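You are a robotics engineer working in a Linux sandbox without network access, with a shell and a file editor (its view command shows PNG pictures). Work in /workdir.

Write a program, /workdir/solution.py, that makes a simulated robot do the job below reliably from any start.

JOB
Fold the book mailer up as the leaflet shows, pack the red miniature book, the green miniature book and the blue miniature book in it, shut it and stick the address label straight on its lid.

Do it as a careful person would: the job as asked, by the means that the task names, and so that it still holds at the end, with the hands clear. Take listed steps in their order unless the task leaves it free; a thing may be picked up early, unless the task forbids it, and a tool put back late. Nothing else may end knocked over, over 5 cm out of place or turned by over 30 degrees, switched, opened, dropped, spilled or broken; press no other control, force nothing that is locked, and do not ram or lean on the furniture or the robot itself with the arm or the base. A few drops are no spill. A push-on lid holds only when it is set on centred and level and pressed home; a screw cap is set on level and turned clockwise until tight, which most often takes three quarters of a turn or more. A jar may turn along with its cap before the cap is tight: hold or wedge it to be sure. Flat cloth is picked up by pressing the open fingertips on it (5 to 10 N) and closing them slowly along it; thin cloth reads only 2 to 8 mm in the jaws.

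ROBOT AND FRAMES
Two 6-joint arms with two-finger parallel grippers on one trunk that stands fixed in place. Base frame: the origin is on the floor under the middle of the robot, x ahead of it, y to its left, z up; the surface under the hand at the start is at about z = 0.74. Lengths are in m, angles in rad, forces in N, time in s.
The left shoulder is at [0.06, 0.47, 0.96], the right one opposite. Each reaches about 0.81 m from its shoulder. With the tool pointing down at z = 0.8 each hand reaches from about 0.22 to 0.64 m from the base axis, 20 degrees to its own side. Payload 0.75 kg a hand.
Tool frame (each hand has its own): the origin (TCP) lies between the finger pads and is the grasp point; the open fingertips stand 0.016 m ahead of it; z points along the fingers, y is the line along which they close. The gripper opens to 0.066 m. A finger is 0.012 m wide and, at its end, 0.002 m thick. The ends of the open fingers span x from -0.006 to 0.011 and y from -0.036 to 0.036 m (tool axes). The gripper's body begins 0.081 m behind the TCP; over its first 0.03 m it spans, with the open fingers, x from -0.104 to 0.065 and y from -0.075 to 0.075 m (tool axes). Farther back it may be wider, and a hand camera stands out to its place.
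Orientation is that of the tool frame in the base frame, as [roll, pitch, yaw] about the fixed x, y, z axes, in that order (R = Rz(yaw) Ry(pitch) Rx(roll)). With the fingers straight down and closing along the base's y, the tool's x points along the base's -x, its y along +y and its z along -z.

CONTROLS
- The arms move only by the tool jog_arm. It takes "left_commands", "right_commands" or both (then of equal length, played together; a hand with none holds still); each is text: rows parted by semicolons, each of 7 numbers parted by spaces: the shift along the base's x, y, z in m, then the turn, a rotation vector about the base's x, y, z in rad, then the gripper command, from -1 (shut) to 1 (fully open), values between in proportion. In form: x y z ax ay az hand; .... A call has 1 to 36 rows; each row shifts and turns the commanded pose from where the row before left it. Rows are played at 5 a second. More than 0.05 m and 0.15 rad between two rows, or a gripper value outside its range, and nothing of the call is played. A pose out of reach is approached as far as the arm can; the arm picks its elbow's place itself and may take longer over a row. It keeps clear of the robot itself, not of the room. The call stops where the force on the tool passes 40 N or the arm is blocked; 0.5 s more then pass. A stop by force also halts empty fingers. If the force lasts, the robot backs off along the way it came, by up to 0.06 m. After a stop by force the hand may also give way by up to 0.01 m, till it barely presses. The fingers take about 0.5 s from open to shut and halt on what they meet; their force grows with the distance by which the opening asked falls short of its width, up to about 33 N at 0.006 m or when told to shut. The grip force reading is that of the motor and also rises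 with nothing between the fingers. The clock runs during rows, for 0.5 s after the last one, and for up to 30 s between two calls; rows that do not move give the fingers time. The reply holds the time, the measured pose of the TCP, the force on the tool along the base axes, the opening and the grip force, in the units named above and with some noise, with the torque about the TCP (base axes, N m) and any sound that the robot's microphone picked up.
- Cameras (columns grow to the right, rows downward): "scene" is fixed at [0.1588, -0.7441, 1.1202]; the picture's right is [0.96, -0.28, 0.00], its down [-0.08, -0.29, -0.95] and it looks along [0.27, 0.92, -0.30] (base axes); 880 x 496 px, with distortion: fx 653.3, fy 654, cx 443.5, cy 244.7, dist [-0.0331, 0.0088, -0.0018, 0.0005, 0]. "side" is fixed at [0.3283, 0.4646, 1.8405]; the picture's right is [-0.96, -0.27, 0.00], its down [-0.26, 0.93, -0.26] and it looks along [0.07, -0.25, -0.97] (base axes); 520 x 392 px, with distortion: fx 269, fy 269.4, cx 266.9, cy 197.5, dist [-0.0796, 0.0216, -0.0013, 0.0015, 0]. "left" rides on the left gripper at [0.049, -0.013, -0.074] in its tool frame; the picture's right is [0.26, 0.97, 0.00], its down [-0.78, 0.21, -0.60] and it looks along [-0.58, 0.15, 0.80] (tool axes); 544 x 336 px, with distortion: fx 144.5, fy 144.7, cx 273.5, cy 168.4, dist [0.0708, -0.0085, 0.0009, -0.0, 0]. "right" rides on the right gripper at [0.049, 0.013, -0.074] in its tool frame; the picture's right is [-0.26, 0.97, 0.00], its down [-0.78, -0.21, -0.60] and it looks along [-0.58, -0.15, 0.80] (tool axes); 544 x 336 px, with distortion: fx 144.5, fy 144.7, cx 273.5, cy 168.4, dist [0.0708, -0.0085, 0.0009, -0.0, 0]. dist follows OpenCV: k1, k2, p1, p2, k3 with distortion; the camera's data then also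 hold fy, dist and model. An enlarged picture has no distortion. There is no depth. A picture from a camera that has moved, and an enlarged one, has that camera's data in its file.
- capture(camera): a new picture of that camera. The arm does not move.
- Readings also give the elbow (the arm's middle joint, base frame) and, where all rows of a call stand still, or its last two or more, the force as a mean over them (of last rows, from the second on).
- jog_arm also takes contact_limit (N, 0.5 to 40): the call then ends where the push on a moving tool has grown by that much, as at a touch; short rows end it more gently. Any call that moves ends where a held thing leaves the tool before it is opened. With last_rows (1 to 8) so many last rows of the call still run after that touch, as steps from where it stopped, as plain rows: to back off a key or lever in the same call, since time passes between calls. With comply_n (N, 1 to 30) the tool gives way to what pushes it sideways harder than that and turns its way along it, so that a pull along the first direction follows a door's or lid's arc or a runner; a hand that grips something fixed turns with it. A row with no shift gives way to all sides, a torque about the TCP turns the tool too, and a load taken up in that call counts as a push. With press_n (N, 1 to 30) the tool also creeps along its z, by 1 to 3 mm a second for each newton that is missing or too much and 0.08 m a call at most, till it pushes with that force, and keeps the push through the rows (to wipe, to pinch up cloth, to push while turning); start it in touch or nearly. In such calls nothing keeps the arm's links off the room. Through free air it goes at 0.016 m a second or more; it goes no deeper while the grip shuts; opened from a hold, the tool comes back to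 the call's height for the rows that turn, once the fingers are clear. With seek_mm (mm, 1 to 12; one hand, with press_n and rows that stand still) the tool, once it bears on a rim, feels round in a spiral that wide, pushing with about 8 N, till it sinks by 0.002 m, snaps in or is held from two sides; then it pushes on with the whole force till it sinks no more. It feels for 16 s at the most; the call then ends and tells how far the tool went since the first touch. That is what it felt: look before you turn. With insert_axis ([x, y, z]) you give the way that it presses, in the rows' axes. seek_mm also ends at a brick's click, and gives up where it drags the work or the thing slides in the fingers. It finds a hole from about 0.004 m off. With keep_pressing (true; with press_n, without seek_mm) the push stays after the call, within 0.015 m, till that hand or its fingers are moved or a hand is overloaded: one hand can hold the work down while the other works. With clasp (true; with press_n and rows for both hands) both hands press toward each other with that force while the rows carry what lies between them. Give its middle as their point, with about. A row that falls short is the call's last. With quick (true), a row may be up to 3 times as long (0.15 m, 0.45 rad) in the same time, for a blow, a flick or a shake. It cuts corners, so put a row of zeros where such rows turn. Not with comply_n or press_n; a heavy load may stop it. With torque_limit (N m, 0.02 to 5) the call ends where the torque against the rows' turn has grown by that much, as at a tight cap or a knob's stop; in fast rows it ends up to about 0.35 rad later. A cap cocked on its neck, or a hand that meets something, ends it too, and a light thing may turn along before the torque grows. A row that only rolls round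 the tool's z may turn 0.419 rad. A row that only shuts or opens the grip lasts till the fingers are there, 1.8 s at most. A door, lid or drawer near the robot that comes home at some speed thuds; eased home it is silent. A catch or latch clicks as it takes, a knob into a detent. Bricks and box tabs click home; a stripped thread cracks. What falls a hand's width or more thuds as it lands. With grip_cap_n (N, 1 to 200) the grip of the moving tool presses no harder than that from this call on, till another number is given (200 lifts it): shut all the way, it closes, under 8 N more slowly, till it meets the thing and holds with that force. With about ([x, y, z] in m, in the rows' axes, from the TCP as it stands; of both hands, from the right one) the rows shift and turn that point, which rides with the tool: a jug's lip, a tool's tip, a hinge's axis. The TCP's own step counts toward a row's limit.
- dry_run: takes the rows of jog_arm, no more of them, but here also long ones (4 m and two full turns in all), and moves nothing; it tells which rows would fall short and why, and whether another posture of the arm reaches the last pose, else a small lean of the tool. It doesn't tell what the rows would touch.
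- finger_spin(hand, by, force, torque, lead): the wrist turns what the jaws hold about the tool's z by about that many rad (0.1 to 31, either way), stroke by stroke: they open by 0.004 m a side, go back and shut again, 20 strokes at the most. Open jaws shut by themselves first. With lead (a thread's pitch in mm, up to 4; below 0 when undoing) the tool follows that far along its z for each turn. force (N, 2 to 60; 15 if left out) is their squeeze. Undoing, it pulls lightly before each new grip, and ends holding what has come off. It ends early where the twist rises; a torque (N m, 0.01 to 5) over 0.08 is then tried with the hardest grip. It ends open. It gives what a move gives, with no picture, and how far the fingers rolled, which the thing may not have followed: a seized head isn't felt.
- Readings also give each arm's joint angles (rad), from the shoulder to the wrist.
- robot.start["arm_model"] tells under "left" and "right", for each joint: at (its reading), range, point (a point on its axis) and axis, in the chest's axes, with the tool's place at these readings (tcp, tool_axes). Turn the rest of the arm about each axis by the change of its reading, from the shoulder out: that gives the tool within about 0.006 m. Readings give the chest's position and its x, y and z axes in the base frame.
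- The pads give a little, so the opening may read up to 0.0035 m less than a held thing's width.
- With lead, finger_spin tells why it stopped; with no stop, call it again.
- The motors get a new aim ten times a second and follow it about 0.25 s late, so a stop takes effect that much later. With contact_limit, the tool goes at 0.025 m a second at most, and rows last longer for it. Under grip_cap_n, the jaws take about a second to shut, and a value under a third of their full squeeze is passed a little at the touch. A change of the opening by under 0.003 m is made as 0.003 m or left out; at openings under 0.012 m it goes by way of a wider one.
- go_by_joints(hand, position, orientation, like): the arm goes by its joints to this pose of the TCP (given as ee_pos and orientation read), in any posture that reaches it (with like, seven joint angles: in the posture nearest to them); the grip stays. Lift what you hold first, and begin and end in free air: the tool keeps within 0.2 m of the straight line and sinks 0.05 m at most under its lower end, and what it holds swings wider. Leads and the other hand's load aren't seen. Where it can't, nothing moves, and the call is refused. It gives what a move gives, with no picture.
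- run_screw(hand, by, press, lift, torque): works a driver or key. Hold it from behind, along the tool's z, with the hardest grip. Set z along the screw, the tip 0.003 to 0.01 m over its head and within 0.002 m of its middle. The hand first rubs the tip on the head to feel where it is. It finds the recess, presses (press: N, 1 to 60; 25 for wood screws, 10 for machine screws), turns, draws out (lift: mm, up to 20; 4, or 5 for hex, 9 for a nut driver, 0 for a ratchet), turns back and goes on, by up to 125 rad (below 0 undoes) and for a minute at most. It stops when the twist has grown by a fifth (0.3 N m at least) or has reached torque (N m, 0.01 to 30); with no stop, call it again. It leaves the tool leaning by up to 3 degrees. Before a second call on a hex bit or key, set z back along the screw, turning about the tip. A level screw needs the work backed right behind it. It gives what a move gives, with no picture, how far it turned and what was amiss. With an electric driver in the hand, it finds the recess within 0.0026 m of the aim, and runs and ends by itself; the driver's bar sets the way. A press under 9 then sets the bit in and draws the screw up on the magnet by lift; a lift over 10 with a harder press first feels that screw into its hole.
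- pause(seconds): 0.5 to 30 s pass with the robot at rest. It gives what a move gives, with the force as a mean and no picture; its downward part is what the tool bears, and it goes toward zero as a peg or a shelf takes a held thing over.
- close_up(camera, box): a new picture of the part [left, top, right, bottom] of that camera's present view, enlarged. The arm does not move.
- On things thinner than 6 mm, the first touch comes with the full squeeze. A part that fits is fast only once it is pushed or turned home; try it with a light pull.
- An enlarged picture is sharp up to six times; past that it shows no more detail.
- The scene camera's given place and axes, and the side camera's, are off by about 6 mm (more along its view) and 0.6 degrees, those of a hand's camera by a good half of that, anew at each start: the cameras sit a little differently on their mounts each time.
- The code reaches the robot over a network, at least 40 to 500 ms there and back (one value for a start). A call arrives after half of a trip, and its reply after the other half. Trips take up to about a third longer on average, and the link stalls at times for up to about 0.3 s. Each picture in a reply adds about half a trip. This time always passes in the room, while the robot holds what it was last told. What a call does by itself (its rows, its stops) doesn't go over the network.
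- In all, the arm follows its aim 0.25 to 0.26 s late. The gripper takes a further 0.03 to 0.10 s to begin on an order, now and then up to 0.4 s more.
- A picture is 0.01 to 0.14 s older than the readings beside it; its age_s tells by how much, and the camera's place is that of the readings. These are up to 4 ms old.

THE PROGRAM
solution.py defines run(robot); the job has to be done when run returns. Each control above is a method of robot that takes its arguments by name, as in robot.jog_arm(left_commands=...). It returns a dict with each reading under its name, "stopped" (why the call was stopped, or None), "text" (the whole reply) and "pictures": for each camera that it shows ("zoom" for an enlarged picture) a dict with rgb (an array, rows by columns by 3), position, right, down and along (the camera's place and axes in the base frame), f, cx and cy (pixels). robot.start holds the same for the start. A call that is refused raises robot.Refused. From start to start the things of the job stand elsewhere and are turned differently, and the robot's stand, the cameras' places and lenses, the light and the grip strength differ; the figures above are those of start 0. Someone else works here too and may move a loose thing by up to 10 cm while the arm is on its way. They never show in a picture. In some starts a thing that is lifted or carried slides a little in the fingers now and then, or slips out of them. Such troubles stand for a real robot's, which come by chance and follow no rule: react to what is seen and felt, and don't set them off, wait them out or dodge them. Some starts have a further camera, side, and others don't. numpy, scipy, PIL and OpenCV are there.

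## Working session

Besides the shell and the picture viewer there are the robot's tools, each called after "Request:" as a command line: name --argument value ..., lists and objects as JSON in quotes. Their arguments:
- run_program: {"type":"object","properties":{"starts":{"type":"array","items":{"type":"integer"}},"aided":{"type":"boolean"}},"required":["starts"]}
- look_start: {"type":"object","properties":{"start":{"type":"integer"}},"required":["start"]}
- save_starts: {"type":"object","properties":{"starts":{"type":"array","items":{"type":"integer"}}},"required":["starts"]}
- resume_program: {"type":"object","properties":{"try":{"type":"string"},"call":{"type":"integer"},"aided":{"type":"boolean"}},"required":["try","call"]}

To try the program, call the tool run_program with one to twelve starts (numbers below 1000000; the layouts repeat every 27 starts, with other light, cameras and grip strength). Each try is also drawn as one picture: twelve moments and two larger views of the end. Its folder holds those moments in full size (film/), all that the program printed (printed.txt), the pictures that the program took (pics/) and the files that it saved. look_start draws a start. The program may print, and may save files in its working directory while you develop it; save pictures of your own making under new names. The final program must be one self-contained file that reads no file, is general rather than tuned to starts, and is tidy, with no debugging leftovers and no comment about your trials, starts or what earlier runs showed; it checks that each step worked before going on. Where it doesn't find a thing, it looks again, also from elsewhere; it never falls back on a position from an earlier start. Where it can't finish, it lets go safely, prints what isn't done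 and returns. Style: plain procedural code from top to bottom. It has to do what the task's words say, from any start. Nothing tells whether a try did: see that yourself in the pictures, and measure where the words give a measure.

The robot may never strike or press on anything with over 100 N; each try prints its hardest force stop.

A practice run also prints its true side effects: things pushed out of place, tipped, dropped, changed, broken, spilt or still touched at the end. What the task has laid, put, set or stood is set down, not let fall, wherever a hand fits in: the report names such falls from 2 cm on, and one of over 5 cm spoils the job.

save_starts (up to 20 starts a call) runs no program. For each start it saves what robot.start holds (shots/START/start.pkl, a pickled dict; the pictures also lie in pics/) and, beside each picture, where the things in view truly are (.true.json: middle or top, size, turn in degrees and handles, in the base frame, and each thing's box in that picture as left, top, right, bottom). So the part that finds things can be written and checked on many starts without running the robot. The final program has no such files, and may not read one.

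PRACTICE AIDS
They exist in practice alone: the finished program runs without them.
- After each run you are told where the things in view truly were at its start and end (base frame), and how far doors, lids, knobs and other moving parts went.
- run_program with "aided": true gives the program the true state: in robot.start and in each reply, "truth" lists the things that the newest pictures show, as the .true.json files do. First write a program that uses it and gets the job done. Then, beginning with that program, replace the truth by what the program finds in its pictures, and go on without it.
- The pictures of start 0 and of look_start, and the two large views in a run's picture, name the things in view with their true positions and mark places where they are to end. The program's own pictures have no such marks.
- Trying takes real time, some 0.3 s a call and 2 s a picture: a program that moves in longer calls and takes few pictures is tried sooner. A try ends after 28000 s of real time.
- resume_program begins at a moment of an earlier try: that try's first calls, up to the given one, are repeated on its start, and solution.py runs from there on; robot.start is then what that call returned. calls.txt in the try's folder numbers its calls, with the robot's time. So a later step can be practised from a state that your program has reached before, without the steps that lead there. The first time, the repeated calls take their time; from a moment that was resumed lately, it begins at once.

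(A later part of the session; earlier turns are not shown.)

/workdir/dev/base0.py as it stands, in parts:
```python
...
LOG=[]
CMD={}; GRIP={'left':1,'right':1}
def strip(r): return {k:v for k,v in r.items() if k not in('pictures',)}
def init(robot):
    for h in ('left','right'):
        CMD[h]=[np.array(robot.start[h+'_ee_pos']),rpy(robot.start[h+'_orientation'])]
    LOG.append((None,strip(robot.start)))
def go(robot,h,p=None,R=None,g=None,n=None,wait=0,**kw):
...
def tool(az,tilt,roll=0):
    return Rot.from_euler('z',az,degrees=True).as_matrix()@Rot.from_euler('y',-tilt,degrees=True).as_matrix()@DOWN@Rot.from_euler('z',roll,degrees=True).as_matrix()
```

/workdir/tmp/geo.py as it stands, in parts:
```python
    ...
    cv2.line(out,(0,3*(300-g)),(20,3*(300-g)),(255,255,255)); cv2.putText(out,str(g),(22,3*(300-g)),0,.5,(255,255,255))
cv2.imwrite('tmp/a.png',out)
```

```bash
cd /workdir; cat > tmp/kin.py <<'E'
import numpy as np, pickle
from scipy.spatial.transform import Rotation as Rot
np.set_printoptions(precision=2,suppress=True,linewidth=200)
def rpy(o): return Rot.from_euler('xyz',o).as_matrix()
J=[0,1,3,4,5,6]
def fk(m,q):
    R=np.eye(3); t=np.zeros(3); ax=[];pt=[]
    for k,j in enumerate(J):
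        a=np.array(m['axis'][j]); a=a/np.linalg.norm(a); p=np.array(m['point'][j])
        ax.append(R@a); pt.append(R@p+t)
        r=Rot.from_rotvec(a*(q[k]-m['at'][j])).as_matrix()
        t=t+R@(p-r@p); R=R@r
    P=R@np.array(m['tcp'])+t
    Jm=np.array([np.r_[np.cross(a,P-p),a] for a,p in zip(ax,pt)]).T
    return P+[0,0,0.96],R@np.array(m['tool_axes']).T,Jm,np.array(pt),np.array(ax)
def ik(m,p,R,q):
    q=np.array(q,float)
    for i in range(30):
        P,Q,Jm,_,_=fk(m,q); e=np.r_[p-P,Rot.from_matrix(R@Q.T).as_rotvec()]
        q+=np.linalg.solve(Jm.T@Jm+1e-7*np.eye(6),Jm.T@e)
    return q
if __name__=='__main__':
    L=pickle.load(open('runs/005_start0/log.pkl','rb')); m=L[0][1]['arm_model']['right']
    for s in (0,1,2):
      for h in ('left','right'):
        mm=pickle.load(open(f'shots/{s}/start.pkl','rb'))['arm_model'][h]
        P,Q,Jm,pt,ax=fk(mm,np.zeros(6)); print(h,P*1000,pt.ravel()*1000,ax.ravel(),Q.ravel())
    prev=None
    for i,(c,r) in enumerate(L[1:]):
        q=np.array(r['right_joint angles'])[J]; P,Q,Jm,_,_=fk(m,q)
        qc=ik(m,*c['right'],q); qm=ik(m,np.array(r['right_ee_pos']),rpy(r['right_orientation']),q)
        if prev is not None and (i%3==0 or 72<i<82): print(i,(P-r['right_ee_pos'])*1000,'dqc',np.degrees(qc-prev),'err',np.degrees(qc-q),'tau',Jm.T@np.r_[r['right_wrist_force'],r['right_moment']])
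        prev=qc
E
python3 tmp/kin.py | sed 's/  */ /g'
```

```text
left [ 119.46 470. 1759.76] [ 60. 470. -48. 60. 470. 0. 119.56 470.01 299.96 119.52 469.99 499.92 119.54 470.03 599.95 119.49 469.95 704.75] [ 0. 0. -1. -0. 1. 0. -0. 1. -0. -0. -0. -1. -0. 1. 0. -0. 0. -1.] [ 1. 0. -0. -0. 1. -0. 0. 0. 1.]
right [ 119.52 -470. 1759.76] [ 60. -470. -48.1 60. -470. 0. 119.56 -469.99 300.07 119.57 -470.01 499.98 119.59 -469.98 600.02 119.63 -470. 704.74] [ 0. 0. 1. 0. 1. 0. 0. 1. 0. 0. -0. 1. 0. 1. 0. 0. 0. 1.] [ 1. -0. -0. 0. 1. 0. 0. 0. 1.]
left [ 119.56 470.02 1759.72] [ 60. 470. -48. 60. 470. 0. 119.6 469.99 300.03 119.63 470.05 499.95 119.65 470.03 600.01 119.68 470.02 704.72] [ 0. 0. -1. 0. 1. 0. 0. 1. 0. 0. 0. -1. 0. 1. -0. 0. 0. -1.] [ 1. 0. -0. -0. 1. -0. 0. 0. 1.]
right [ 119.46 -469.98 1759.7 ] [ 60. -470. -48.1 60. -470. 0. 119.59 -469.94 300.02 119.59 -469.96 499.94 119.59 -469.99 599.97 119.56 -469.97 704.78] [ 0. 0. 1. 0. 1. 0. 0. 1. 0. 0. 0. 1. -0. 1. 0. 0. -0. 1.] [ 1. -0. -0. 0. 1. -0. 0. 0. 1.]
left [ 119.44 470.01 1759.82] [ 60. 470. -48.1 60. 470. 0. 119.51 470.04 300.05 119.54 470. 500.06 119.55 470.04 600.1 119.56 469.96 704.81] [ 0. 0. -1. -0. 1. 0. -0. 1. 0. 0. 0. -1. -0. 1. 0. -0. -0. -1.] [ 1. 0. -0. -0. 1. 0. 0. 0. 1.]
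right [ 119.54 -469.96 1759.67] [ 60. -470. -48. 60. -470. 0. 119.57 -470.02 299.97 119.49 -469.94 499.95 119.55 -470.02 599.95 119.56 -470.01 704.66] [ 0. 0. 1. 0. 1. 0. 0. 1. -0. 0. 0. 1. 0. 1. -0. 0. -0. 1.] [ 1. -0. -0. 0. 1. -0. 0. -0. 1.]
3 [-0.13 0.01 0.47] dqc [-0.24 0.17 -0.29 0.16 0.11 -0.36] err [-0.04 0.92 -1. -1.97 -0.93 1.67] tau [ 0.28 2.29 2.87 -0.07 0.88 -0.08]
6 [ 0.13 -0.07 -0.25] dqc [-0.24 0.18 -0.29 0.15 0.12 -0.35] err [ 0.22 1.33 -0.84 -2.2 -0.92 2.17] tau [ 0.48 0.9 3.74 -0.04 1.69 -0.09]
9 [-0.36 -0.03 -0.3 ] dqc [ 0.24 -0.17 0.29 -0.15 -0.12 0.36] err [ 0.88 0.8 0.03 -3.17 -1.45 3.28] tau [-0.59 -1.01 -1.76 0.02 -0.54 0.09]
12 [ 0.79 -0.4 0.26] dqc [ 0.24 -0.17 0.28 -0.16 -0.11 0.37] err [ 0.91 0.4 0.25 -3.13 -1.5 3.28] tau [-0.39 -0.1 -3.03 0.02 -1.51 0.06]
15 [-0.37 -0.06 0.07] dqc [ 0.25 -0.17 0.27 -0.17 -0.11 0.38] err [ 0.91 -0.1 0.28 -3.22 -1.53 3.42] tau [-0.27 0.68 -3.46 0.06 -1.88 0.05]
18 [ 0.23 -0.52 -0.13] dqc [ 0.25 -0.16 0.27 -0.17 -0.1 0.39] err [ 0.8 -0.02 0.17 -3.1 -1.44 3.25] tau [-0.68 0.37 -3.92 -0. -2.09 0.08]
21 [-0.25 -0.13 -0.51] dqc [-0.25 0.17 -0.27 0.17 0.1 -0.38] err [ 0.51 0.47 -0.64 -2.94 -1.13 3.08] tau [-0.01 1.72 1.66 -0.12 0.56 -0.07]
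24 [0.03 0.02 0.07] dqc [-0.24 0.17 -0.28 0.16 0.11 -0.37] err [ 0.4 0.98 -0.73 -2.84 -1.1 2.88] tau [ 0.25 1.14 3.54 -0.08 1.53 -0.07]
27 [ 0.14 0.04 -0.21] dqc [ 0.17 0.24 -0.4 -0.11 0.16 0.25] err [ 0.91 1.42 -0.84 -3.18 -1.02 3.52] tau [-0.18 0.9 3.75 -0.05 1.71 0.04]
30 [-0.05 0.21 0.63] dqc [ 0.16 0.25 -0.41 -0.1 0.16 0.24] err [ 0.89 1.46 -0.74 -3.09 -1.05 3.28] tau [0.05 0.84 3.77 0.06 1.74 0.05]
33 [-0.04 0.3 0.47] dqc [-0.17 -0.24 0.4 0.11 -0.16 -0.25] err [ 0.39 0.73 0.25 -2.78 -1.31 2.72] tau [ 0.01 -1.26 -2.68 -0.08 -1.02 -0.07]
36 [ 0.08 -0.55 -0.48] dqc [-0.17 -0.24 0.4 0.11 -0.16 -0.26] err [ 0.51 0.06 0.13 -2.84 -1.61 2.88] tau [ 0.43 0.36 -3.67 0.07 -1.94 -0.05]
39 [ 0.25 -0.17 0.52] dqc [-0.18 -0.24 0.39 0.12 -0.15 -0.27] err [ 0.39 0.14 0.23 -2.9 -1.73 2.89] tau [ 0.17 0.59 -3.62 -0.01 -1.97 -0.07]
42 [ 0.03 -0.63 -0.2 ] dqc [-0.18 -0.24 0.39 0.13 -0.15 -0.28] err [ 0.43 0.06 0.19 -2.93 -1.72 2.98] tau [ 0.23 0.57 -3.76 0.05 -2.05 -0.05]
45 [-0.05 -0.1 0.35] dqc [ 0.18 0.24 -0.39 -0.12 0.15 0.27] err [ 0.79 0.88 -0.74 -3.18 -1.27 3.17] tau [ 0. 2.26 3.01 -0.01 0.95 0.02]
48 [ 0.22 -0.1 0.29] dqc [ 0.17 0.24 -0.4 -0.11 0.16 0.26] err [ 0.69 1.49 -0.84 -3.02 -1.1 3.1 ] tau [-0.55 0.8 3.61 -0.08 1.63 0.06]
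51 [ 0.36 -0.14 0.16] dqc [ 0. -0.23 -0.1 -0. 0.34 0. ] err [ 0.69 0.67 -0.63 -2.9 -1. 2.99] tau [0.21 1.7 2.86 0.04 0.99 0.02]
54 [ 0.01 -0.44 -0.27] dqc [ 0. -0.23 -0.11 -0. 0.34 0. ] err [ 0.69 -0.02 -0.56 -2.91 -1.18 3.11] tau [0.36 2.81 2.38 0.08 0.46 0.01]
57 [ 0.08 -0.04 0.35] dqc [-0. 0.23 0.11 0. -0.34 -0. ] err [ 0.69 0.78 -0.17 -2.9 -1.46 3.16] tau [ 0.06 -0.45 -1.63 -0.03 -0.6 -0.05]
60 [-0.22 -0.01 0.12] dqc [-0. 0.24 0.1 0. -0.34 -0. ] err [ 0.69 1.49 -0.04 -3.02 -1.38 3.16] tau [ 0.33 -2.07 -2.08 0.08 -0.45 -0.03]
63 [ 0.16 -0.18 0.22] dqc [-0. 0.24 0.09 0. -0.34 -0. ] err [ 0.69 1.41 0.13 -3.01 -1.53 3.16] tau [ 0.18 -1.79 -1.47 -0.03 -0.17 -0.06]
66 [ 0.11 -0.08 -0.17] dqc [-0. 0.25 0.08 0. -0.33 -0. ] err [ 0.69 1.35 0.11 -3.13 -1.5 3.39] tau [-0.26 -2.15 -1.9 -0.02 -0.38 0. ]
69 [-0.29 -0.42 -0.07] dqc [ 0. -0.24 -0.09 -0. 0.33 0. ] err [ 0.69 0.61 -0.27 -3.13 -1.02 3.39] tau [-0.03 1. -0.69 -0.04 -0.84 -0.02]
72 [0.14 0.28 0.5 ] dqc [ 0. -0.24 -0.1 -0. 0.34 0. ] err [ 0.69 0. -0.44 -3.13 -1.1 3.16] tau [-0.05 2.71 1.04 0.02 -0.28 0.04]
73 [-0.09 -0.12 -0.13] dqc [-0. -0. 0. -0. -0. 0.] err [ 0.69 0. -0.44 -3.13 -1.21 3.16] tau [-0.5 3.32 1.62 -0.01 -0.1 0.11]
74 [ 0.38 -0.02 0.11] dqc [ 7.27 0.67 7.96 -59.72 -25.79 65.2 ] err [ 0.96 1.25 -0.27 -22.23 0.61 22.18] tau [ 0.36 -0.25 -1.24 -0.01 -0.3 0. ]
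75 [0.81 0.05 0.86] dqc [-0. -0. 0.01 -0.34 -0.07 90.33] err [-0.53 1.36 -0.54 3.22 -1.06 -3.56] tau [-0.05 -0.02 0.25 -0.09 -0.07 -0.09]
76 [-0.17 -0.11 -0.06] dqc [ -5.12 6.8 -23.36 60.03 53.72 -63.37] err [-0.9 1.46 -1.44 1.26 0.46 -1.33] tau [-0.05 1.1 4.28 -0.12 2.31 -0.04]
77 [-0.17 -0.31 0.29] dqc [ 0.18 -5.12 9.34 -0.59 -14.16 -89.44] err [ 0.42 -0.05 0.11 -1.74 -1.32 1.59] tau [ 0.36 0.58 -2.7 0.11 -1.89 -0.03]
78 [-0.34 -0.12 -0.23] dqc [ 0.01 -0. 0.01 -0.07 -0.05 -89.94] err [ 0.43 -0.06 1.32 -1.01 -3.95 0.74] tau [-0.2 0.45 1.19 0.05 0.82 0.08]
79 [0.03 0.2 0.57] dqc [-8.69 -6.61 10.66 2.32 -3.94 79.71] err [ 0.11 0.32 0.29 -2.01 -1.7 1.96] tau [ 0.18 0.54 -3.17 0.17 -1.85 0.02]
80 [-0.47 0.05 -0.46] dqc [ 8.03 21.57 -21.98 -3.19 -14.65 10.42] err [ 0.46 1.26 -0.89 -4. -1.33 4.07] tau [-0.33 -0.06 3.12 -0.01 2.01 0.05]
81 [-0.36 -0.14 -0.66] dqc [ 0. 0.48 0.05 -0.03 -0.53 0.03] err [ 0.46 1.05 -0.67 -3.92 -1.17 4.21] tau [ 0.21 -0.39 2.44 -0.04 1.68 -0.04]
84 [ 0.09 -0.37 0.03] dqc [ 0. 0.49 0.02 -0.03 -0.51 0.03] err [ 0.57 1.43 -0.59 -4.29 -1. 4.71] tau [ 0.47 -2.05 -0.83 0.04 0.11 -0.04]
87 [ 0.07 -0.32 -0.38] dqc [ 0. 0.51 -0.01 -0.03 -0.5 0.04] err [ 0.57 1.45 -0.6 -4.51 -1.01 4.94] tau [-0.07 -1.6 -1.03 -0.01 -0.1 -0.02]
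90 [0.52 0. 0.5 ] dqc [ 0. 0.52 -0.04 -0.04 -0.48 0.04] err [ 0.57 1.51 -0.75 -4.73 -0.63 5.17] tau [-0.02 -2.31 -1.88 -0.06 -0.46 -0.07]
93 [ 0.09 -0.45 -0.35] dqc [ 0. 0.54 -0.07 -0.04 -0.46 0.05] err [ 0.57 1.67 -1.05 -5.14 -0.55 5.48] tau [ 0.57 -3.66 -2.07 -0.03 -0.37 -0.11]
96 [ 0.46 -0.24 -0.11] dqc [ 0. 0.55 -0.1 -0.05 -0.45 0.05] err [ 0.57 2.91 -1.16 -5.45 -0.3 5.85] tau [ 0.37 -8.71 -0.51 -0.07 1.11 -0.12]
99 [ 0.28 -0.65 -0.24] dqc [ 0. 0.56 -0.13 -0.05 -0.43 0.06] err [ 0.57 4.18 -1.3 -5.95 -0.11 6.3 ] tau [ 0.05 -12.18 -1.61 -0.04 0.85 -0.05]
```

```bash
cd /workdir; cat > mont.py <<'E'
import cv2,sys,numpy as np
# usage: mont.py cols width files...
cols=int(sys.argv[1]); W=int(sys.argv[2]); fs=sys.argv[3:]
ims=[]
for f in fs:
    im=cv2.imread(f); im=cv2.resize(im,(W,int(W*im.shape[0]/im.shape[1])),interpolation=cv2.INTER_AREA if W<im.shape[1] else cv2.INTER_CUBIC)
    cv2.putText(im,f.split('/')[-1][:-4],(4,16),0,0.5,(0,255,255),1); ims.append(im)
H=max(i.shape[0] for i in ims)
ims=[np.vstack([i,np.zeros((H-i.shape[0],W,3),'u1')]) for i in ims]
while len(ims)%cols: ims.append(np.zeros((H,W,3),'u1'))
cv2.imwrite('tmp/a.png',np.vstack([np.hstack(ims[i:i+cols]) for i in range(0,len(ims),cols)]))
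E
python3 mont.py 3 544 $(ls runs/005_start0/pics/*.png | grep -v 000_)
```

```text
(no output)
```

View /workdir/tmp/a.png

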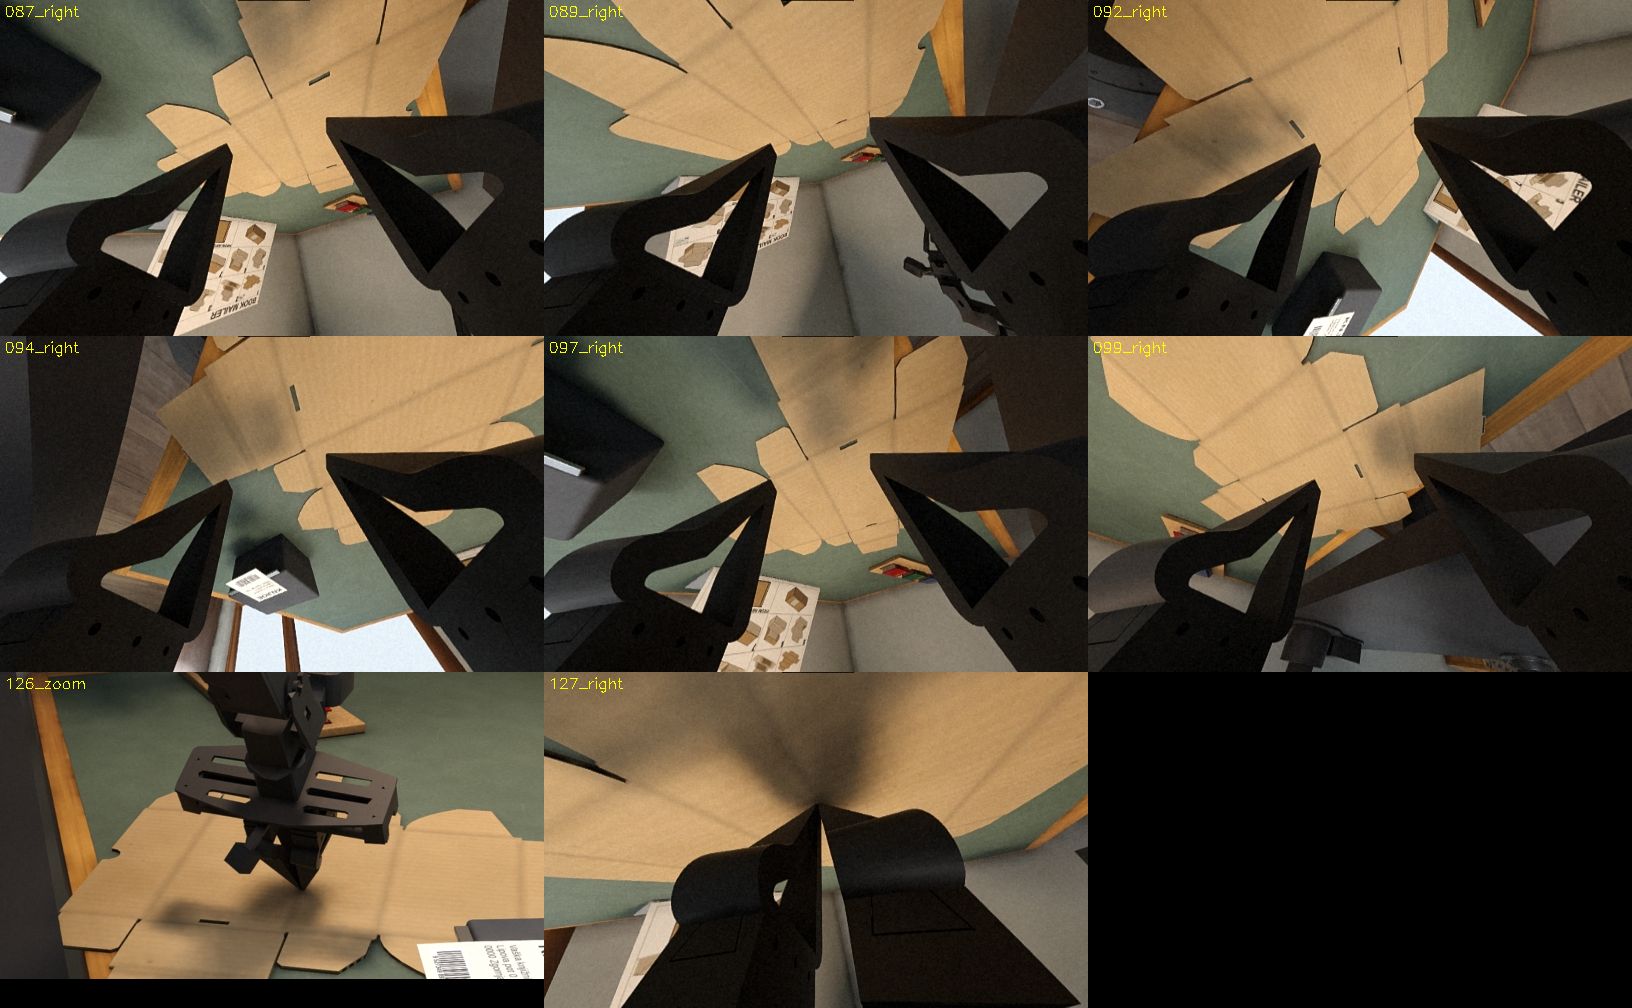

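```bash
cd /workdir; cat > dev/model.py <<'E'
import numpy as np, cv2
from scipy.spatial.transform import Rotation as Rot
MM = 0.001
HALF = 1.5 * MM
def mirrored(pts): return pts + [(-u, v) for u, v in pts[::-1]]
def make_panels():
    P = {}
    def add(name, parent, pivot, axis, pts):
        P[name] = dict(parent=parent, pivot=np.array([*pivot, 0]) * MM, axis=np.array(axis, float), pts=np.array(pts, float) * MM)
    notch = [(10.8 * np.cos(a), -114.3 + 11 * np.sin(a)) for a in np.radians([0, 30, 60, 88])]
    add('base', None, (0, 0), (0, 0, 1), mirrored([(103.2, 51.5), (103.2, -51.5)]))
    add('front', 'base', (0, -51.5), (-1, 0, 0), mirrored([(100.2, -51.5), (100.2, -114.3)] + notch))
    add('back', 'base', (0, 51.5), (1, 0, 0), mirrored([(100.2, 114.6), (100.2, 51.5)]))
    add('lid', 'back', (0, 114.6), (1, 0, 0), mirrored([(92.3, 214.3), (92.3, 114.6)]))
    add('tuck', 'lid', (0, 214.3), (1, 0, 0), mirrored([(64.3 + 23 * np.sin(a), 248 + 23 * np.cos(a)) for a in np.radians([0, 22.5, 45, 67.5, 90])] + [(87.3, 214.3)]))
    for side, s in (('left', -1), ('right', 1)):
        def side_add(name, parent, u, pts):
            add(side + ' ' + name, parent, (s * u, 0), (0, -s, 0), [(s * a, b) for a, b in pts][::s])
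        ear = [(100, 112.6), (122.8, 111), (147.3, 96.7), (147.3, 59.3), (143.4, 55), (100, 54.2)]
        side_add('back ear', 'back', 100, ear)
        side_add('front ear', 'front', 100, [(u, -v) for u, v in ear[::-1]])
        side_add('outer', 'base', 103.2, [(103.2, 51.5), (110, 52.9), (166.4, 52.9), (166.4, -52.9), (110, -52.9), (103.2, -51.5)])
        side_add('top', side + ' outer', 166.4, [(166.4, 48.7), (173.1, 48.7), (173.1, -48.7), (166.4, -48.7)])
        side_add('inner', side + ' top', 173.1, [(173.1, 48.6), (234.2, 45.7), (234.2, -45.7), (173.1, -48.6)])
        side_add('wing', 'lid', 92.1, [(92.1, 207.8), (146, 188.8), (146, 160), (138.4, 148), (128.5, 135), (118.6, 126.3), (110.2, 121.4), (100.2, 118.2), (92.1, 117.4)])
    return P
PANELS = make_panels()
NAMES = list(PANELS)
def rotv(v): return Rot.from_rotvec(v).as_matrix()
def frames(ang):
    out = {}
    for n, p in PANELS.items():
        if p['parent'] is None:
            out[n] = (np.eye(3), np.zeros(3)); continue
        R, t = out[p['parent']]
        r = rotv(p['axis'] * np.radians(ang.get(n, 0)))
        out[n] = (R @ r, t + R @ (p['pivot'] - r @ p['pivot']))
    return out
def project(pic, c):
    x = c[..., :2] / np.maximum(c[..., 2:], 1e-3)
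    if 'dist' in pic:
        k1, k2, p1, p2, k3 = pic['dist']
        a, b = x[..., 0], x[..., 1]; r2 = a * a + b * b
        k = 1 + k1 * np.minimum(r2, 5) + k2 * np.minimum(r2, 5) ** 2
        x = np.stack([a * k + 2 * p1 * a * b + p2 * (r2 + 2 * a * a), b * k + p1 * (r2 + 2 * b * b) + 2 * p2 * a * b], -1)
    return x * [pic['f'], pic.get('fy', pic['f'])] + [pic['cx'], pic['cy']]
def cam_pose(pic):
    R = np.array([pic['right'], pic['down'], pic['along']]).T
    U, _, V = np.linalg.svd(R)
    return np.array(pic['position'], float), U @ V
E
cat > tmp/pnp.py <<'E'
import sys; sys.path.insert(0,'dev'); sys.path.insert(0,'tmp')
from model import *
import json,glob,pickle
from scipy.ndimage import map_coordinates
np.set_printoptions(precision=1,suppress=True,linewidth=200)
def load(f):
    p=json.load(open(f[:-4]+'.json')); p['rgb']=cv2.imread(f)[...,::-1]; return p
def flat_edges():
    pts=[];nor=[]
    for n,p in PANELS.items():
        q=p['pts']
        for a,b in zip(q,np.roll(q,-1,0)):
            L=np.linalg.norm(b-a); k=max(1,int(L/0.003)); t=(b-a)/L; nn=np.array([-t[1],t[0]])
            for s in (np.arange(k)+.5)/k:
                x=a+s*(b-a); o=x+nn*0.004
                if not any(cv2.pointPolygonTest(w['pts'].astype('f4')*1000,tuple(o*1000),False)>=0 for w in PANELS.values()):
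                    pts.append([*x,HALF]); nor.append([*nn,0])
    return np.array(pts),np.array(nor)
EP,EN=flat_edges()
def fit(pic,p,R,draw=None):
    im=cv2.GaussianBlur(pic['rgb'].astype('f4'),(0,0),0.7)
    card=im[...,0]-0.5*(im[...,1]+im[...,2])*0.8
    chrom=(im[...,0]-im[...,1])/(im.sum(2)+30)
    val=im.max(2); dark=cv2.dilate((cv2.erode((val<38).astype('u1'),np.ones((5,5))) ),np.ones((11,11)))
    H,W=card.shape
    for it,rng in enumerate([25,25,20,15,12,8,6,4,3,3,3]):
        c=(EP-p)@R; x=project(pic,c); tang=np.cross(EN,[0,0,1])
        t=project(pic,(EP+tang*1e-3-p)@R)-x; t/=np.linalg.norm(t,axis=1)[:,None]; n=np.c_[-t[:,1],t[:,0]]
        n*=np.sign(((project(pic,(EP+EN*1e-3-p)@R)-x)*n).sum(1))[:,None]
        ok=(c[:,2]>0.02)&(x[:,0]>3)&(x[:,0]<W-4)&(x[:,1]>3)&(x[:,1]<H-4)
        s=np.arange(-rng-1,rng+1.1,0.5); xs=x[:,None]+s[None,:,None]*n[:,None]
        pr=map_coordinates(card,[xs[...,1],xs[...,0]],order=1,mode='nearest'); dk=map_coordinates(dark,[xs[...,1],xs[...,0]],order=0,mode='nearest')
        g=(pr[:,:-2]-pr[:,2:])*(1-dk[:,1:-1]); i=g[:,1:-1].argmax(1)+1; a=np.arange(len(g))
        gm,g0,gp=g[a,i-1],g[a,i],g[a,i+1]; d=s[i+1]+0.5*np.clip(0.5*(gm-gp)/(gm-2*g0+gp-1e-6),-1,1)
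        ok&=g0>8
        Jm=np.zeros((len(x),6))
        for k in range(6):
            e=np.zeros(6); e[k]=1e-5
            Jm[:,k]=((project(pic,(EP-p-e[:3])@(rotv(e[3:])@R))-x)*n).sum(1)/1e-5
        dx=np.zeros(6)
        for _ in range(6):
            r=d-Jm@dx; w=ok/(1+(r/(rng/5))**2)**2
            dx=np.linalg.solve((Jm.T*w)@Jm+np.diag([1e3]*3+[1e2]*3),(Jm.T*w)@d)
        p=p+dx[:3]; R=rotv(dx[3:])@R
    if draw:
        o=cv2.resize(pic['rgb'][...,::-1],None,fx=2,fy=2)
        for xx,ww in zip(project(pic,(EP-p)@R),w): cv2.circle(o,tuple(np.clip((xx+.5)*2,-99,9999).astype(int).tolist()),1,(0,255,0) if ww>.3 else (0,0,255),-1)
        cv2.imwrite(draw,o)
    return p,R,(w>.3).sum(),np.sqrt((w*r*r).sum()/w.sum())
CAMP={'right':np.array([0.049,0.013,-0.074]),'left':np.array([0.049,-0.013,-0.074])}
def hand_err(f,h,B,yaw,draw=None):
    pic=load(f); p,R=cam_pose(pic); RB=rotv([0,0,np.radians(yaw)])
    p2,R2,n,rms=fit(pic,RB.T@(p-B),RB.T@R,draw); p2=RB@p2+B; R2=RB@R2
    s=1 if h=='left' else -1
    RC=np.array([[.26*s,.97,0],[-.78,.21*s,-.6],[-.58,.15*s,.8]]).T
    tcp=-RC.T@CAMP[h]
    return p+R@tcp,(p2+R2@tcp)-(p+R@tcp),Rot.from_matrix(R2@R.T).as_rotvec(),n,rms,R@RC.T
if __name__=='__main__':
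    for k,f in enumerate(sorted(glob.glob('runs/005_start0/pics/*right.png'))[:-1]):
        t,dp,dr,n,rms,RT=hand_err(f,'right',np.array([.327,.038,.7415]),-117,f'tmp/d{k}.png')
        print(f[-13:],t*1000,'dp',dp*1000,'dr',np.degrees(dr),'dr tool',RT.T@np.degrees(dr),n,round(rms,2))
    for s in range(27):
        m=json.load(open(f'shots/{s}/pics/000_side.true.json'))['things'][0]
        t,dp,dr,n,rms,RT=hand_err(f'shots/{s}/pics/000_right.png','right',np.array(m['centre'][:2]+[.7415]),m['yaw'])
        print(s,t*1000,'dp',dp*1000,'dr',np.degrees(dr),n,round(rms,2))
E
python3 tmp/pnp.py| sed 's/  */ /g'; python3 mont.py 2 800 tmp/d[0135].png
```

```text
000_right.png [287.3 24.3 993.4] dp [0.9 2.8 0.5] dr [ 2.6 0.2 -0.4] dr tool [-2.7 0.2 0.3] 341 0.18
087_right.png [ 315.6 -104.9 846.2] dp [2.5 4.8 5.2] dr [ 2.5 -0.8 -1.6] dr tool [-0.2 -2.6 1.7] 286 0.18
089_right.png [300.3 -52.7 856.2] dp [-2.3 2.9 7.3] dr [ 2.7 1. -0.7] dr tool [-1.4 -1.6 2. ] 301 0.18
092_right.png [298.3 -51.3 857.4] dp [-7.8 -2.9 -0.1] dr [ 1.7 1.7 -0.3] dr tool [-0.4 1.6 1.8] 252 0.17
094_right.png [ 295.2 -101.6 855.2] dp [-2.4 -0.6 0.3] dr [ 2.5 -0.4 -1.3] dr tool [-2.3 1.1 1.3] 174 0.19
097_right.png [ 296.5 -102.1 849.4] dp [1.9 6.3 2.8] dr [ 2.6 -0.6 -1.5] dr tool [-0.8 -2.5 1.5] 303 0.16
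099_right.png [ 297.6 -104.7 853.7] dp [-6. 10.1 2.9] dr [ 2.6 -0.3 -1.4] dr tool [ 2.3 -1. 1.6] 245 0.21
0 [287.3 24.3 993.4] dp [0.9 2.8 0.5] dr [ 2.6 0.2 -0.4] 341 0.18
1 [287.3 16.8 972.8] dp [ 8.5 3.6 -3.6] dr [0.1 0.5 2.7] 351 0.19
2 [288.1 -1.8 948.7] dp [-4. 3. -3.8] dr [ 0.9 -0.2 0.6] 332 0.16
3 [ 288.6 -9.3 1037.1] dp [-2. 7. 1.] dr [ 0.6 -0.6 0.9] 424 0.18
4 [ 348.9 -51.5 1023.3] dp [ 0.7 -1.4 -1.2] dr [ 3.6 1.9 -2.5] 358 0.2
5 [287.2 -7.8 948.6] dp [-3.2 8.7 0.6] dr [ 1.3 -1.7 0.4] 343 0.19
6 [288.3 12.9 988.2] dp [-3.2 2.9 6.3] dr [2.9 0.8 3.3] 404 0.16
7 [ 288.1 -18.4 1054.8] dp [-2.1 -1.4 1.6] dr [0.2 0.6 5. ] 385 0.17
8 [ 288.8 -15.3 1055.9] dp [-2.5 1.8 5.5] dr [2.1 2.3 2.4] 390 0.17
9 [288.2 -2.2 996.9] dp [ 1.6 -3.9 2.5] dr [-1.9 -0.7 1.6] 342 0.17
10 [ 288. -9.3 1001.9] dp [-1.1 5.9 -2.9] dr [ 2.2 -1.3 -1.6] 363 0.18
11 [ 348.4 -51.5 1005.5] dp [-1.2 -6.6 2.9] dr [ 0.6 4.9 -3.8] 341 0.19
12 [287.3 -2.6 948.8] dp [ 1.2 3.6 -1.3] dr [ 2.1 0.9 -2.6] 361 0.17
13 [286. 31.6 971.6] dp [-1.6 7.9 4.9] dr [ 1.9 -0.3 -0.4] 344 0.16
14 [286.3 32.7 947.9] dp [-2.7 0.2 -5.6] dr [1.7 0.7 1.6] 316 0.19
15 [352.4 -7.7 983.5] dp [ 0. 1.3 -1.5] dr [ 1. -0.3 -2.3] 312 0.19
16 [ 344.7 -72.1 1009.7] dp [ 5.6 1. -3.4] dr [-0.8 -1.1 1. ] 355 0.17
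17 [349.7 -41.6 969.2] dp [-2.3 3.5 5.3] dr [-0.9 -2.9 -0.8] 318 0.18
18 [ 288.4 14.2 1002.5] dp [-9.3 2.2 3.9] dr [ 4.6 3.5 -0.7] 361 0.18
19 [ 288.2 -1.9 1006.9] dp [ 1.2 -1.1 0.4] dr [0.5 4. 1.9] 340 0.18
20 [ 287.7 -13.7 1056.8] dp [ 4.2 1.2 -4.8] dr [-1.7 -4.6 -3. ] 329 0.15
21 [ 288.5 -9.9 1062.4] dp [0.2 3.6 2.2] dr [-0.3 -1.6 -0. ] 348 0.17
22 [351.1 -32.2 984.3] dp [ 1.8 -0.3 1.5] dr [0.9 1.9 1.6] 347 0.18
23 [ 288. 11.7 1003.3] dp [ 4.3 -5. -3. ] dr [-0. 2.9 2.2] 433 0.17
24 [287.4 9. 948.5] dp [-0.9 -1.6 -3.1] dr [-0.5 -1.7 -4.8] 320 0.15
25 [285.5 34.4 947.7] dp [-0.6 7.1 1.7] dr [ 1.8 -0.4 1. ] 305 0.2
26 [ 288.5 -17.7 1069.4] dp [-2.8 -4.2 0.1] dr [-1.7 -0.7 -1.7] 415 0.17
```

View /workdir/tmp/a.png

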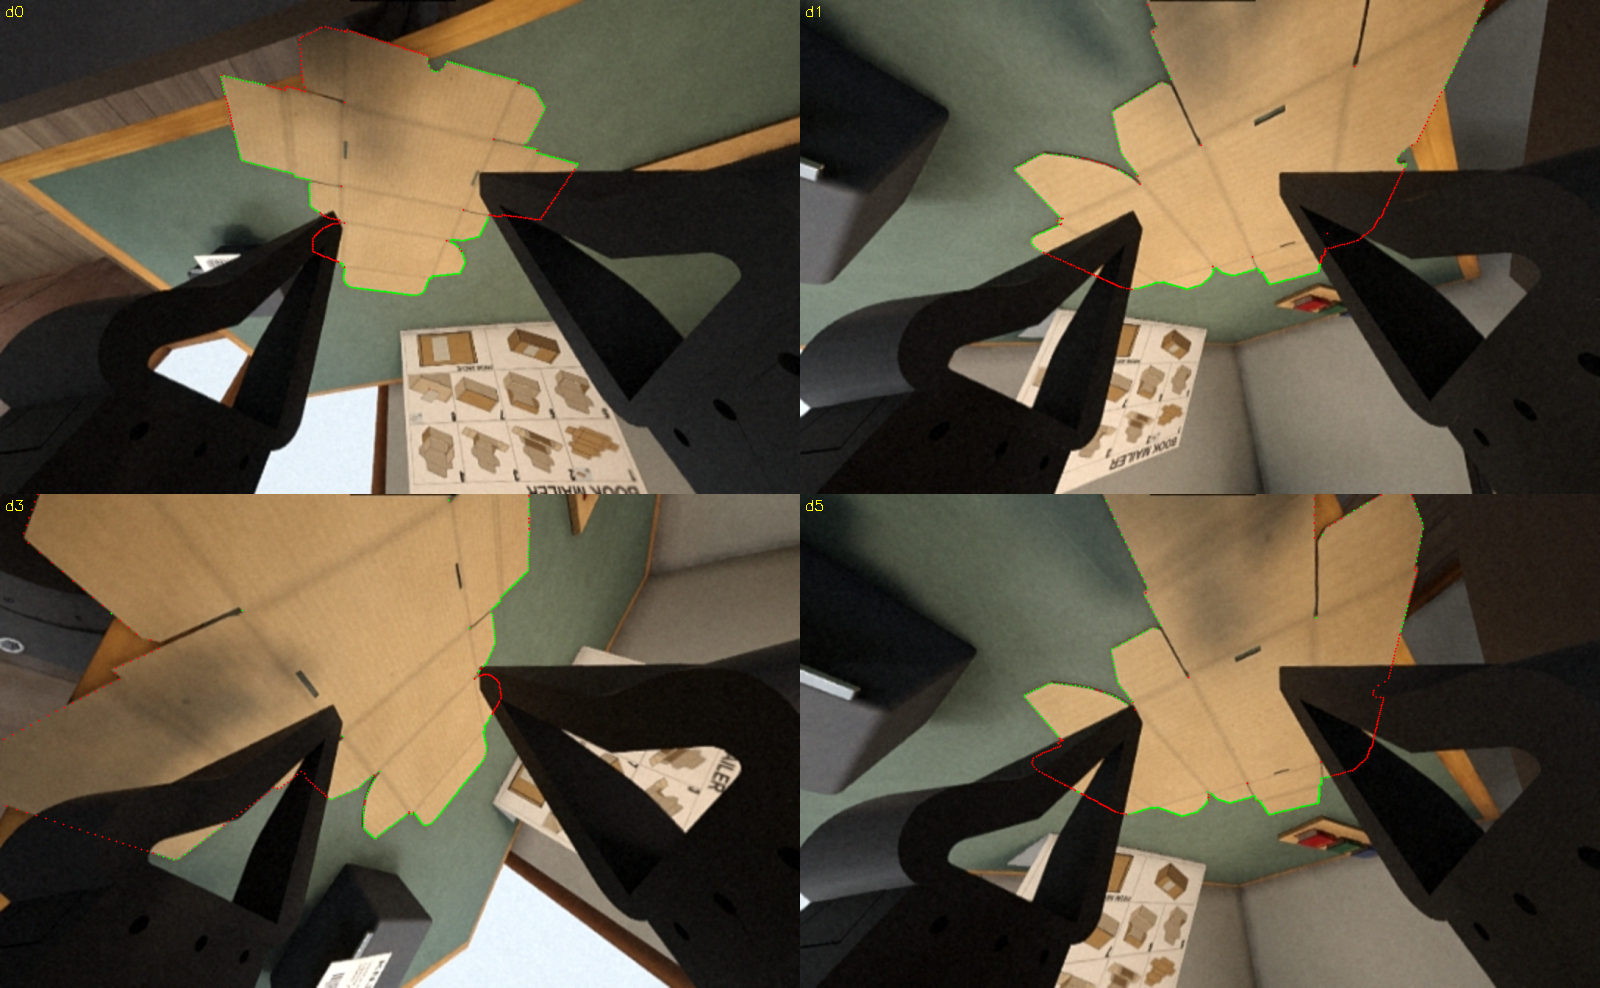

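```bash
cd /workdir; python3 - <<'E' > solution.py
print(open('dev/base0.py').read())
k=open('tmp/kin.py').read().split("if __name__")[0]
print(k)
print('''
def run(robot):
    init(robot); rng=np.random.default_rng(int(robot.start['left_ee_pos'][0]*1e4))
    M=robot.start['arm_model']
    Q={h:np.array(robot.start[h+'_joint angles'])[J] for h in CMD}
    for h,s in (('right',-1),('left',1)):
        p=np.array([0.33,0.25*s,0.95]); R=tool(-40*s,5)
        r=robot.go_by_joints(hand=h,position=p.tolist(),orientation=Rot.from_matrix(R).as_euler('xyz').tolist())
        CMD[h]=[p,R]; LOG.append(({k:(v[0].copy(),v[1].copy()) for k,v in CMD.items()},strip(r)))
    print(r['text'])
    print(robot.dry_run(left_commands='0 0 0.01 0 0 0 1')['text'])
    for h,s in (('right',-1),('left',1)):
        m=M[h]; q=ik(m,*CMD[h],Q[h]); n=0
        while n<24:
            p=np.array([rng.uniform(.3,.48),s*rng.uniform(-0.03,.22),rng.uniform(.82,.93)])
            az=np.degrees(np.arctan2(p[1]-.47*s,p[0]-.06))
            a=rng.uniform(-100,100); t=rng.uniform(0,40)
            R=tool(az+a,t,rng.uniform(-60,60)+a)
            good=True; qq=q.copy(); rv=Rot.from_matrix(R@CMD[h][1].T).as_rotvec()
            for f in np.linspace(0,1,12)[1:]:
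                pp=CMD[h][0]+f*(p-CMD[h][0]); RR=Rot.from_rotvec(rv*f).as_matrix()@CMD[h][1]
                qq=ik(m,pp,RR,qq); P=fk(m,qq)[0]
                good&=np.linalg.norm(P-pp)<1e-4 and qq[4]>0.35 and 0.5<qq[2] and abs(qq[3])<2 and abs(qq[5])<2.9 and qq[1]<1.15
                if not good: break
            cam=p+R@[0.049,0,-0.074]; look=R@[-.58,0,.8]; d=np.array([.4,.04,.74])-cam
            if not good or look@d/np.linalg.norm(d)<0.6: continue
            q=qq; n+=1
            go(robot,h,p,R,wait=2)
            r=robot.capture(camera=h); LOG.append((LOG[-1][0],strip(r),r['pictures'][h]))
        go(robot,h,[0.33,0.25*s,0.95],tool(-40*s,5))
    pickle.dump(LOG,open('log.pkl','wb'))
''')
E
```

```text
(no output)
```

Request:
run_program --starts '[15,4]'

```text
start 15: the program ran to its end; ended at 179 s after 101 calls; force stops 0; side effects: none; picture: runs/006_start15/film.png
truly, at the start (base frame, m): book mailer middle [0.338, 0.037, 0.741], turned -91.0 degrees; miniature book middle [0.586, 0.341, 0.76], turned 4.0 degrees; book mailer inside top [0.342, 0.036, 0.743], turned -91.0 degrees; miniature book middle [0.572, 0.448, 0.76], turned 7.0 degrees; miniature book middle [0.559, 0.555, 0.76], turned 10.0 degrees; address label middle [0.358, -0.263, 0.815], turned -94.0 degrees; book mailer back wall middle [0.422, 0.036, 0.741], turned to -0.0 degrees (shut 90.0, open 0.0); book mailer right outer wall middle [0.337, -0.098, 0.741], turned to -0.0 degrees (shut 90.0, open 0.0); book mailer front wall middle [0.256, 0.037, 0.741], turned to 0.0 degrees (shut 90.0, open 0.0); book mailer right back ear middle [0.419, -0.087, 0.741], turned to 0.0 degrees (shut 90.0, open 0.0); book mailer right front ear middle [0.256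, -0.085, 0.741], turned to -0.0 degrees (shut 90.0, open 0.0); book mailer right wall top middle [0.337, -0.133, 0.741], turned to -0.0 degrees (shut 90.0, open 0.0); book mailer lid middle [0.503, 0.035, 0.741], turned to -0.0 degrees (shut 90.0, open 0.0); book mailer right inner wall middle [0.336, -0.167, 0.741], turned to -0.0 degrees (shut 90.0, open 0.0); book mailer right lid wing middle [0.502, -0.08, 0.741], turned to 0.0 degrees (shut 90.0, open 0.0); book mailer left outer wall middle [0.34, 0.172, 0.741], turned to -0.0 degrees (shut 90.0, open 0.0)
truly, at the end (base frame, m): book mailer middle [0.338, 0.037, 0.741], turned -91.0 degrees; miniature book middle [0.586, 0.341, 0.76], turned 4.0 degrees; book mailer inside top [0.342, 0.036, 0.743], turned -91.0 degrees; miniature book middle [0.572, 0.448, 0.76], turned 7.0 degrees; miniature book middle [0.559, 0.555, 0.76], turned 10.0 degrees; address label middle [0.358, -0.263, 0.815], turned -94.0 degrees; label feeder middle [0.401, -0.266, 0.777], turned -94.0 degrees; book mailer left inner wall middle [0.34, 0.24, 0.741], turned to -0.0 degrees (shut 90.0, open 0.0); book mailer left wall top middle [0.34, 0.206, 0.741], turned to -0.0 degrees (shut 90.0, open 0.0); book mailer left outer wall middle [0.34, 0.172, 0.741], turned to -0.0 degrees (shut 90.0, open 0.0); book mailer right inner wall middle [0.336, -0.167, 0.741], turned to -0.0 degrees (shut 90.0, open 0.0); book mailer left front ear middle [0.258, 0.16, 0.741], turned to -0.0 degrees (shut 90.0, open 0.0); book mailer right wall top middle [0.337, -0.133, 0.741], turned to -0.0 degrees (shut 90.0, open 0.0); book mailer left back ear middle [0.421, 0.158, 0.741], turned to 0.0 degrees (shut 90.0, open 0.0); book mailer right outer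 wall middle [0.337, -0.098, 0.741], turned to -0.0 degrees (shut 90.0, open 0.0); book mailer right front ear middle [0.256, -0.085, 0.741], turned to -0.0 degrees (shut 90.0, open 0.0)
truly, parts that move: book mailer back wall turns from 90 (shut) to 0 (open) degrees: -0 at the start, -0 to -0 on the way, -0 at the end; book mailer right outer wall turns from 90 (shut) to 0 (open) degrees: -0 at the start, -0 to -0 on the way, -0 at the end; book mailer front wall turns from 90 (shut) to 0 (open) degrees: 0 at the start, 0 to 0 on the way, 0 at the end; book mailer right back ear turns from 90 (shut) to 0 (open) degrees: 0 at the start, 0 to 0 on the way, 0 at the end; book mailer right front ear turns from 90 (shut) to 0 (open) degrees: -0 at the start, -0 to -0 on the way, -0 at the end; book mailer right wall top turns from 90 (shut) to 0 (open) degrees: -0 at the start, -0 to -0 on the way, -0 at the end; book mailer lid turns from 90 (shut) to 0 (open) degrees: -0 at the start, -0 to -0 on the way, -0 at the end; book mailer right inner wall turns from 90 (shut) to 0 (open) degrees: -0 at the start, -0 to -0 on the way, -0 at the end
clock: 4.1
left_ee_pos: [0.3295, 0.2504, 0.9488]
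left_orientation: [3.14, 0.079, 2.454]
left_wrist_force: [1.0, -0.3, 4.2]
left_moment: [0.07, 0.22, 0.07]
left_finger_gap: 0.066
left_finger_force: 0.1
left_joint angles: [0.684, -0.017, 0.0, 1.974, -0.002, 1.107, -0.003]
left_elbow: [0.1021, 0.436, 1.2608]
right_ee_pos: [0.329, -0.2506, 0.9421]
right_orientation: [3.14, 0.058, -2.442]
right_wrist_force: [9.3, 8.1, 0.7]
right_moment: [-0.26, 0.17, 0.04]
right_finger_gap: 0.066
right_finger_force: 0.1
right_joint angles: [0.682, 0.002, 0.0, 1.976, 0.003, 1.108, -0.019]
right_elbow: [0.1061, -0.432, 1.2601]
chest position: [0.0001, 0.0001, 0.96]
chest axes: [[1.0, 0.0, 0.0], [0.0, 1.0, 0.0], [0.0, 0.0, 1.0]]
every row is in reach

start 4: the program ran to its end; ended at 164 s after 101 calls; force stops 0; side effects: none; picture: runs/006_start4/film.png
truly, at the start (base frame, m): book mailer middle [0.381, -0.025, 0.741], turned -89.0 degrees; miniature book middle [0.544, 0.475, 0.76], turned -153.0 degrees; book mailer inside top [0.385, -0.025, 0.743], turned -89.0 degrees; miniature book middle [0.597, 0.381, 0.76], turned -150.0 degrees; miniature book middle [0.651, 0.287, 0.76], turned -147.0 degrees; address label middle [0.383, -0.333, 0.815], turned -123.0 degrees; book mailer front wall middle [0.298, -0.027, 0.741], turned to 0.0 degrees (shut 90.0, open 0.0); book mailer right front ear middle [0.302, -0.149, 0.741], turned to -0.0 degrees (shut 90.0, open 0.0); book mailer right outer wall middle [0.384, -0.16, 0.741], turned to -0.0 degrees (shut 90.0, open 0.0); book mailer back wall middle [0.464, -0.024, 0.741], turned to -0.0 degrees (shut 90.0, open 0.0); book mailer right wall top middle [0.384, -0.195, 0.741], turned to -0.0 degrees (shut 90.0, open 0.0); book mailer left front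 ear middle [0.297, 0.096, 0.741], turned to -0.0 degrees (shut 90.0, open 0.0); book mailer right back ear middle [0.465, -0.146, 0.741], turned to 0.0 degrees (shut 90.0, open 0.0); book mailer left outer wall middle [0.379, 0.11, 0.741], turned to -0.0 degrees (shut 90.0, open 0.0); book mailer right inner wall middle [0.385, -0.229, 0.741], turned to -0.0 degrees (shut 90.0, open 0.0); book mailer left inner wall middle [0.378, 0.179, 0.741], turned to -0.0 degrees (shut 90.0, open 0.0)
truly, at the end (base frame, m): book mailer middle [0.381, -0.025, 0.741], turned -89.0 degrees; miniature book middle [0.544, 0.475, 0.76], turned -153.0 degrees; book mailer inside top [0.385, -0.025, 0.743], turned -89.0 degrees; miniature book middle [0.597, 0.381, 0.76], turned -150.0 degrees; miniature book middle [0.651, 0.287, 0.76], turned -147.0 degrees; address label middle [0.383, -0.333, 0.815], turned -123.0 degrees; book mailer right inner wall middle [0.385, -0.229, 0.741], turned to -0.0 degrees (shut 90.0, open 0.0); book mailer left inner wall middle [0.378, 0.179, 0.741], turned to -0.0 degrees (shut 90.0, open 0.0); book mailer right wall top middle [0.384, -0.195, 0.741], turned to -0.0 degrees (shut 90.0, open 0.0); label feeder middle [0.42, -0.356, 0.777], turned -123.0 degrees; book mailer right front ear middle [0.302, -0.149, 0.741], turned to -0.0 degrees (shut 90.0, open 0.0); book mailer left wall top middle [0.378, 0.145, 0.741], turned to -0.0 degrees (shut 90.0, open 0.0); book mailer right outer wall middle [0.384, -0.16, 0.741], turned to -0.0 degrees (shut 90.0, open 0.0); book mailer left outer wall middle [0.379, 0.11, 0.741], turned to -0.0 degrees (shut 90.0, open 0.0); book mailer left front ear middle [0.297, 0.096, 0.741], turned to -0.0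 degrees (shut 90.0, open 0.0); book mailer right back ear middle [0.465, -0.146, 0.741], turned to 0.0 degrees (shut 90.0, open 0.0)
truly, parts that move: book mailer front wall turns from 90 (shut) to 0 (open) degrees: 0 at the start, 0 to 0 on the way, 0 at the end; book mailer right front ear turns from 90 (shut) to 0 (open) degrees: -0 at the start, -0 to -0 on the way, -0 at the end; book mailer right outer wall turns from 90 (shut) to 0 (open) degrees: -0 at the start, -0 to -0 on the way, -0 at the end; book mailer back wall turns from 90 (shut) to 0 (open) degrees: -0 at the start, -0 to -0 on the way, -0 at the end; book mailer right wall top turns from 90 (shut) to 0 (open) degrees: -0 at the start, -0 to -0 on the way, -0 at the end; book mailer left front ear turns from 90 (shut) to 0 (open) degrees: -0 at the start, -0 to -0 on the way, -0 at the end; book mailer right back ear turns from 90 (shut) to 0 (open) degrees: 0 at the start, 0 to 0 on the way, 0 at the end; book mailer left outer wall turns from 90 (shut) to 0 (open) degrees: -0 at the start, -0 to -0 on the way, -0 at the end
clock: 3.7
left_ee_pos: [0.3283, 0.2495, 0.9429]
left_orientation: [3.141, 0.061, 2.442]
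left_wrist_force: [8.2, -7.7, -0.2]
left_moment: [0.04, 0.21, 0.06]
left_finger_gap: 0.0659
left_finger_force: 0.1
left_joint angles: [0.688, 0.0, 0.0, 1.974, 0.0, 1.107, -0.014]
left_elbow: [0.106, 0.4321, 1.2599]
right_ee_pos: [0.3282, -0.2503, 0.9416]
right_orientation: [-3.14, 0.061, -2.443]
right_wrist_force: [7.4, 6.9, 0.3]
right_moment: [-0.1, 0.27, -0.04]
right_finger_gap: 0.0659
right_finger_force: 0.1
right_joint angles: [0.686, -0.002, 0.0, 1.981, 0.0, 1.101, -0.012]
right_elbow: [0.1057, -0.4319, 1.26]
chest position: [-0.0001, -0.0, 0.9602]
chest axes: [[1.0, 0.0, 0.0], [0.0, 1.0, 0.0], [0.0, 0.0, 1.0]]
every row is in reach
```

```bash
cd /workdir; ls runs
```

```text
003_start0
004_start0
005_start0
006_start15
006_start4
```

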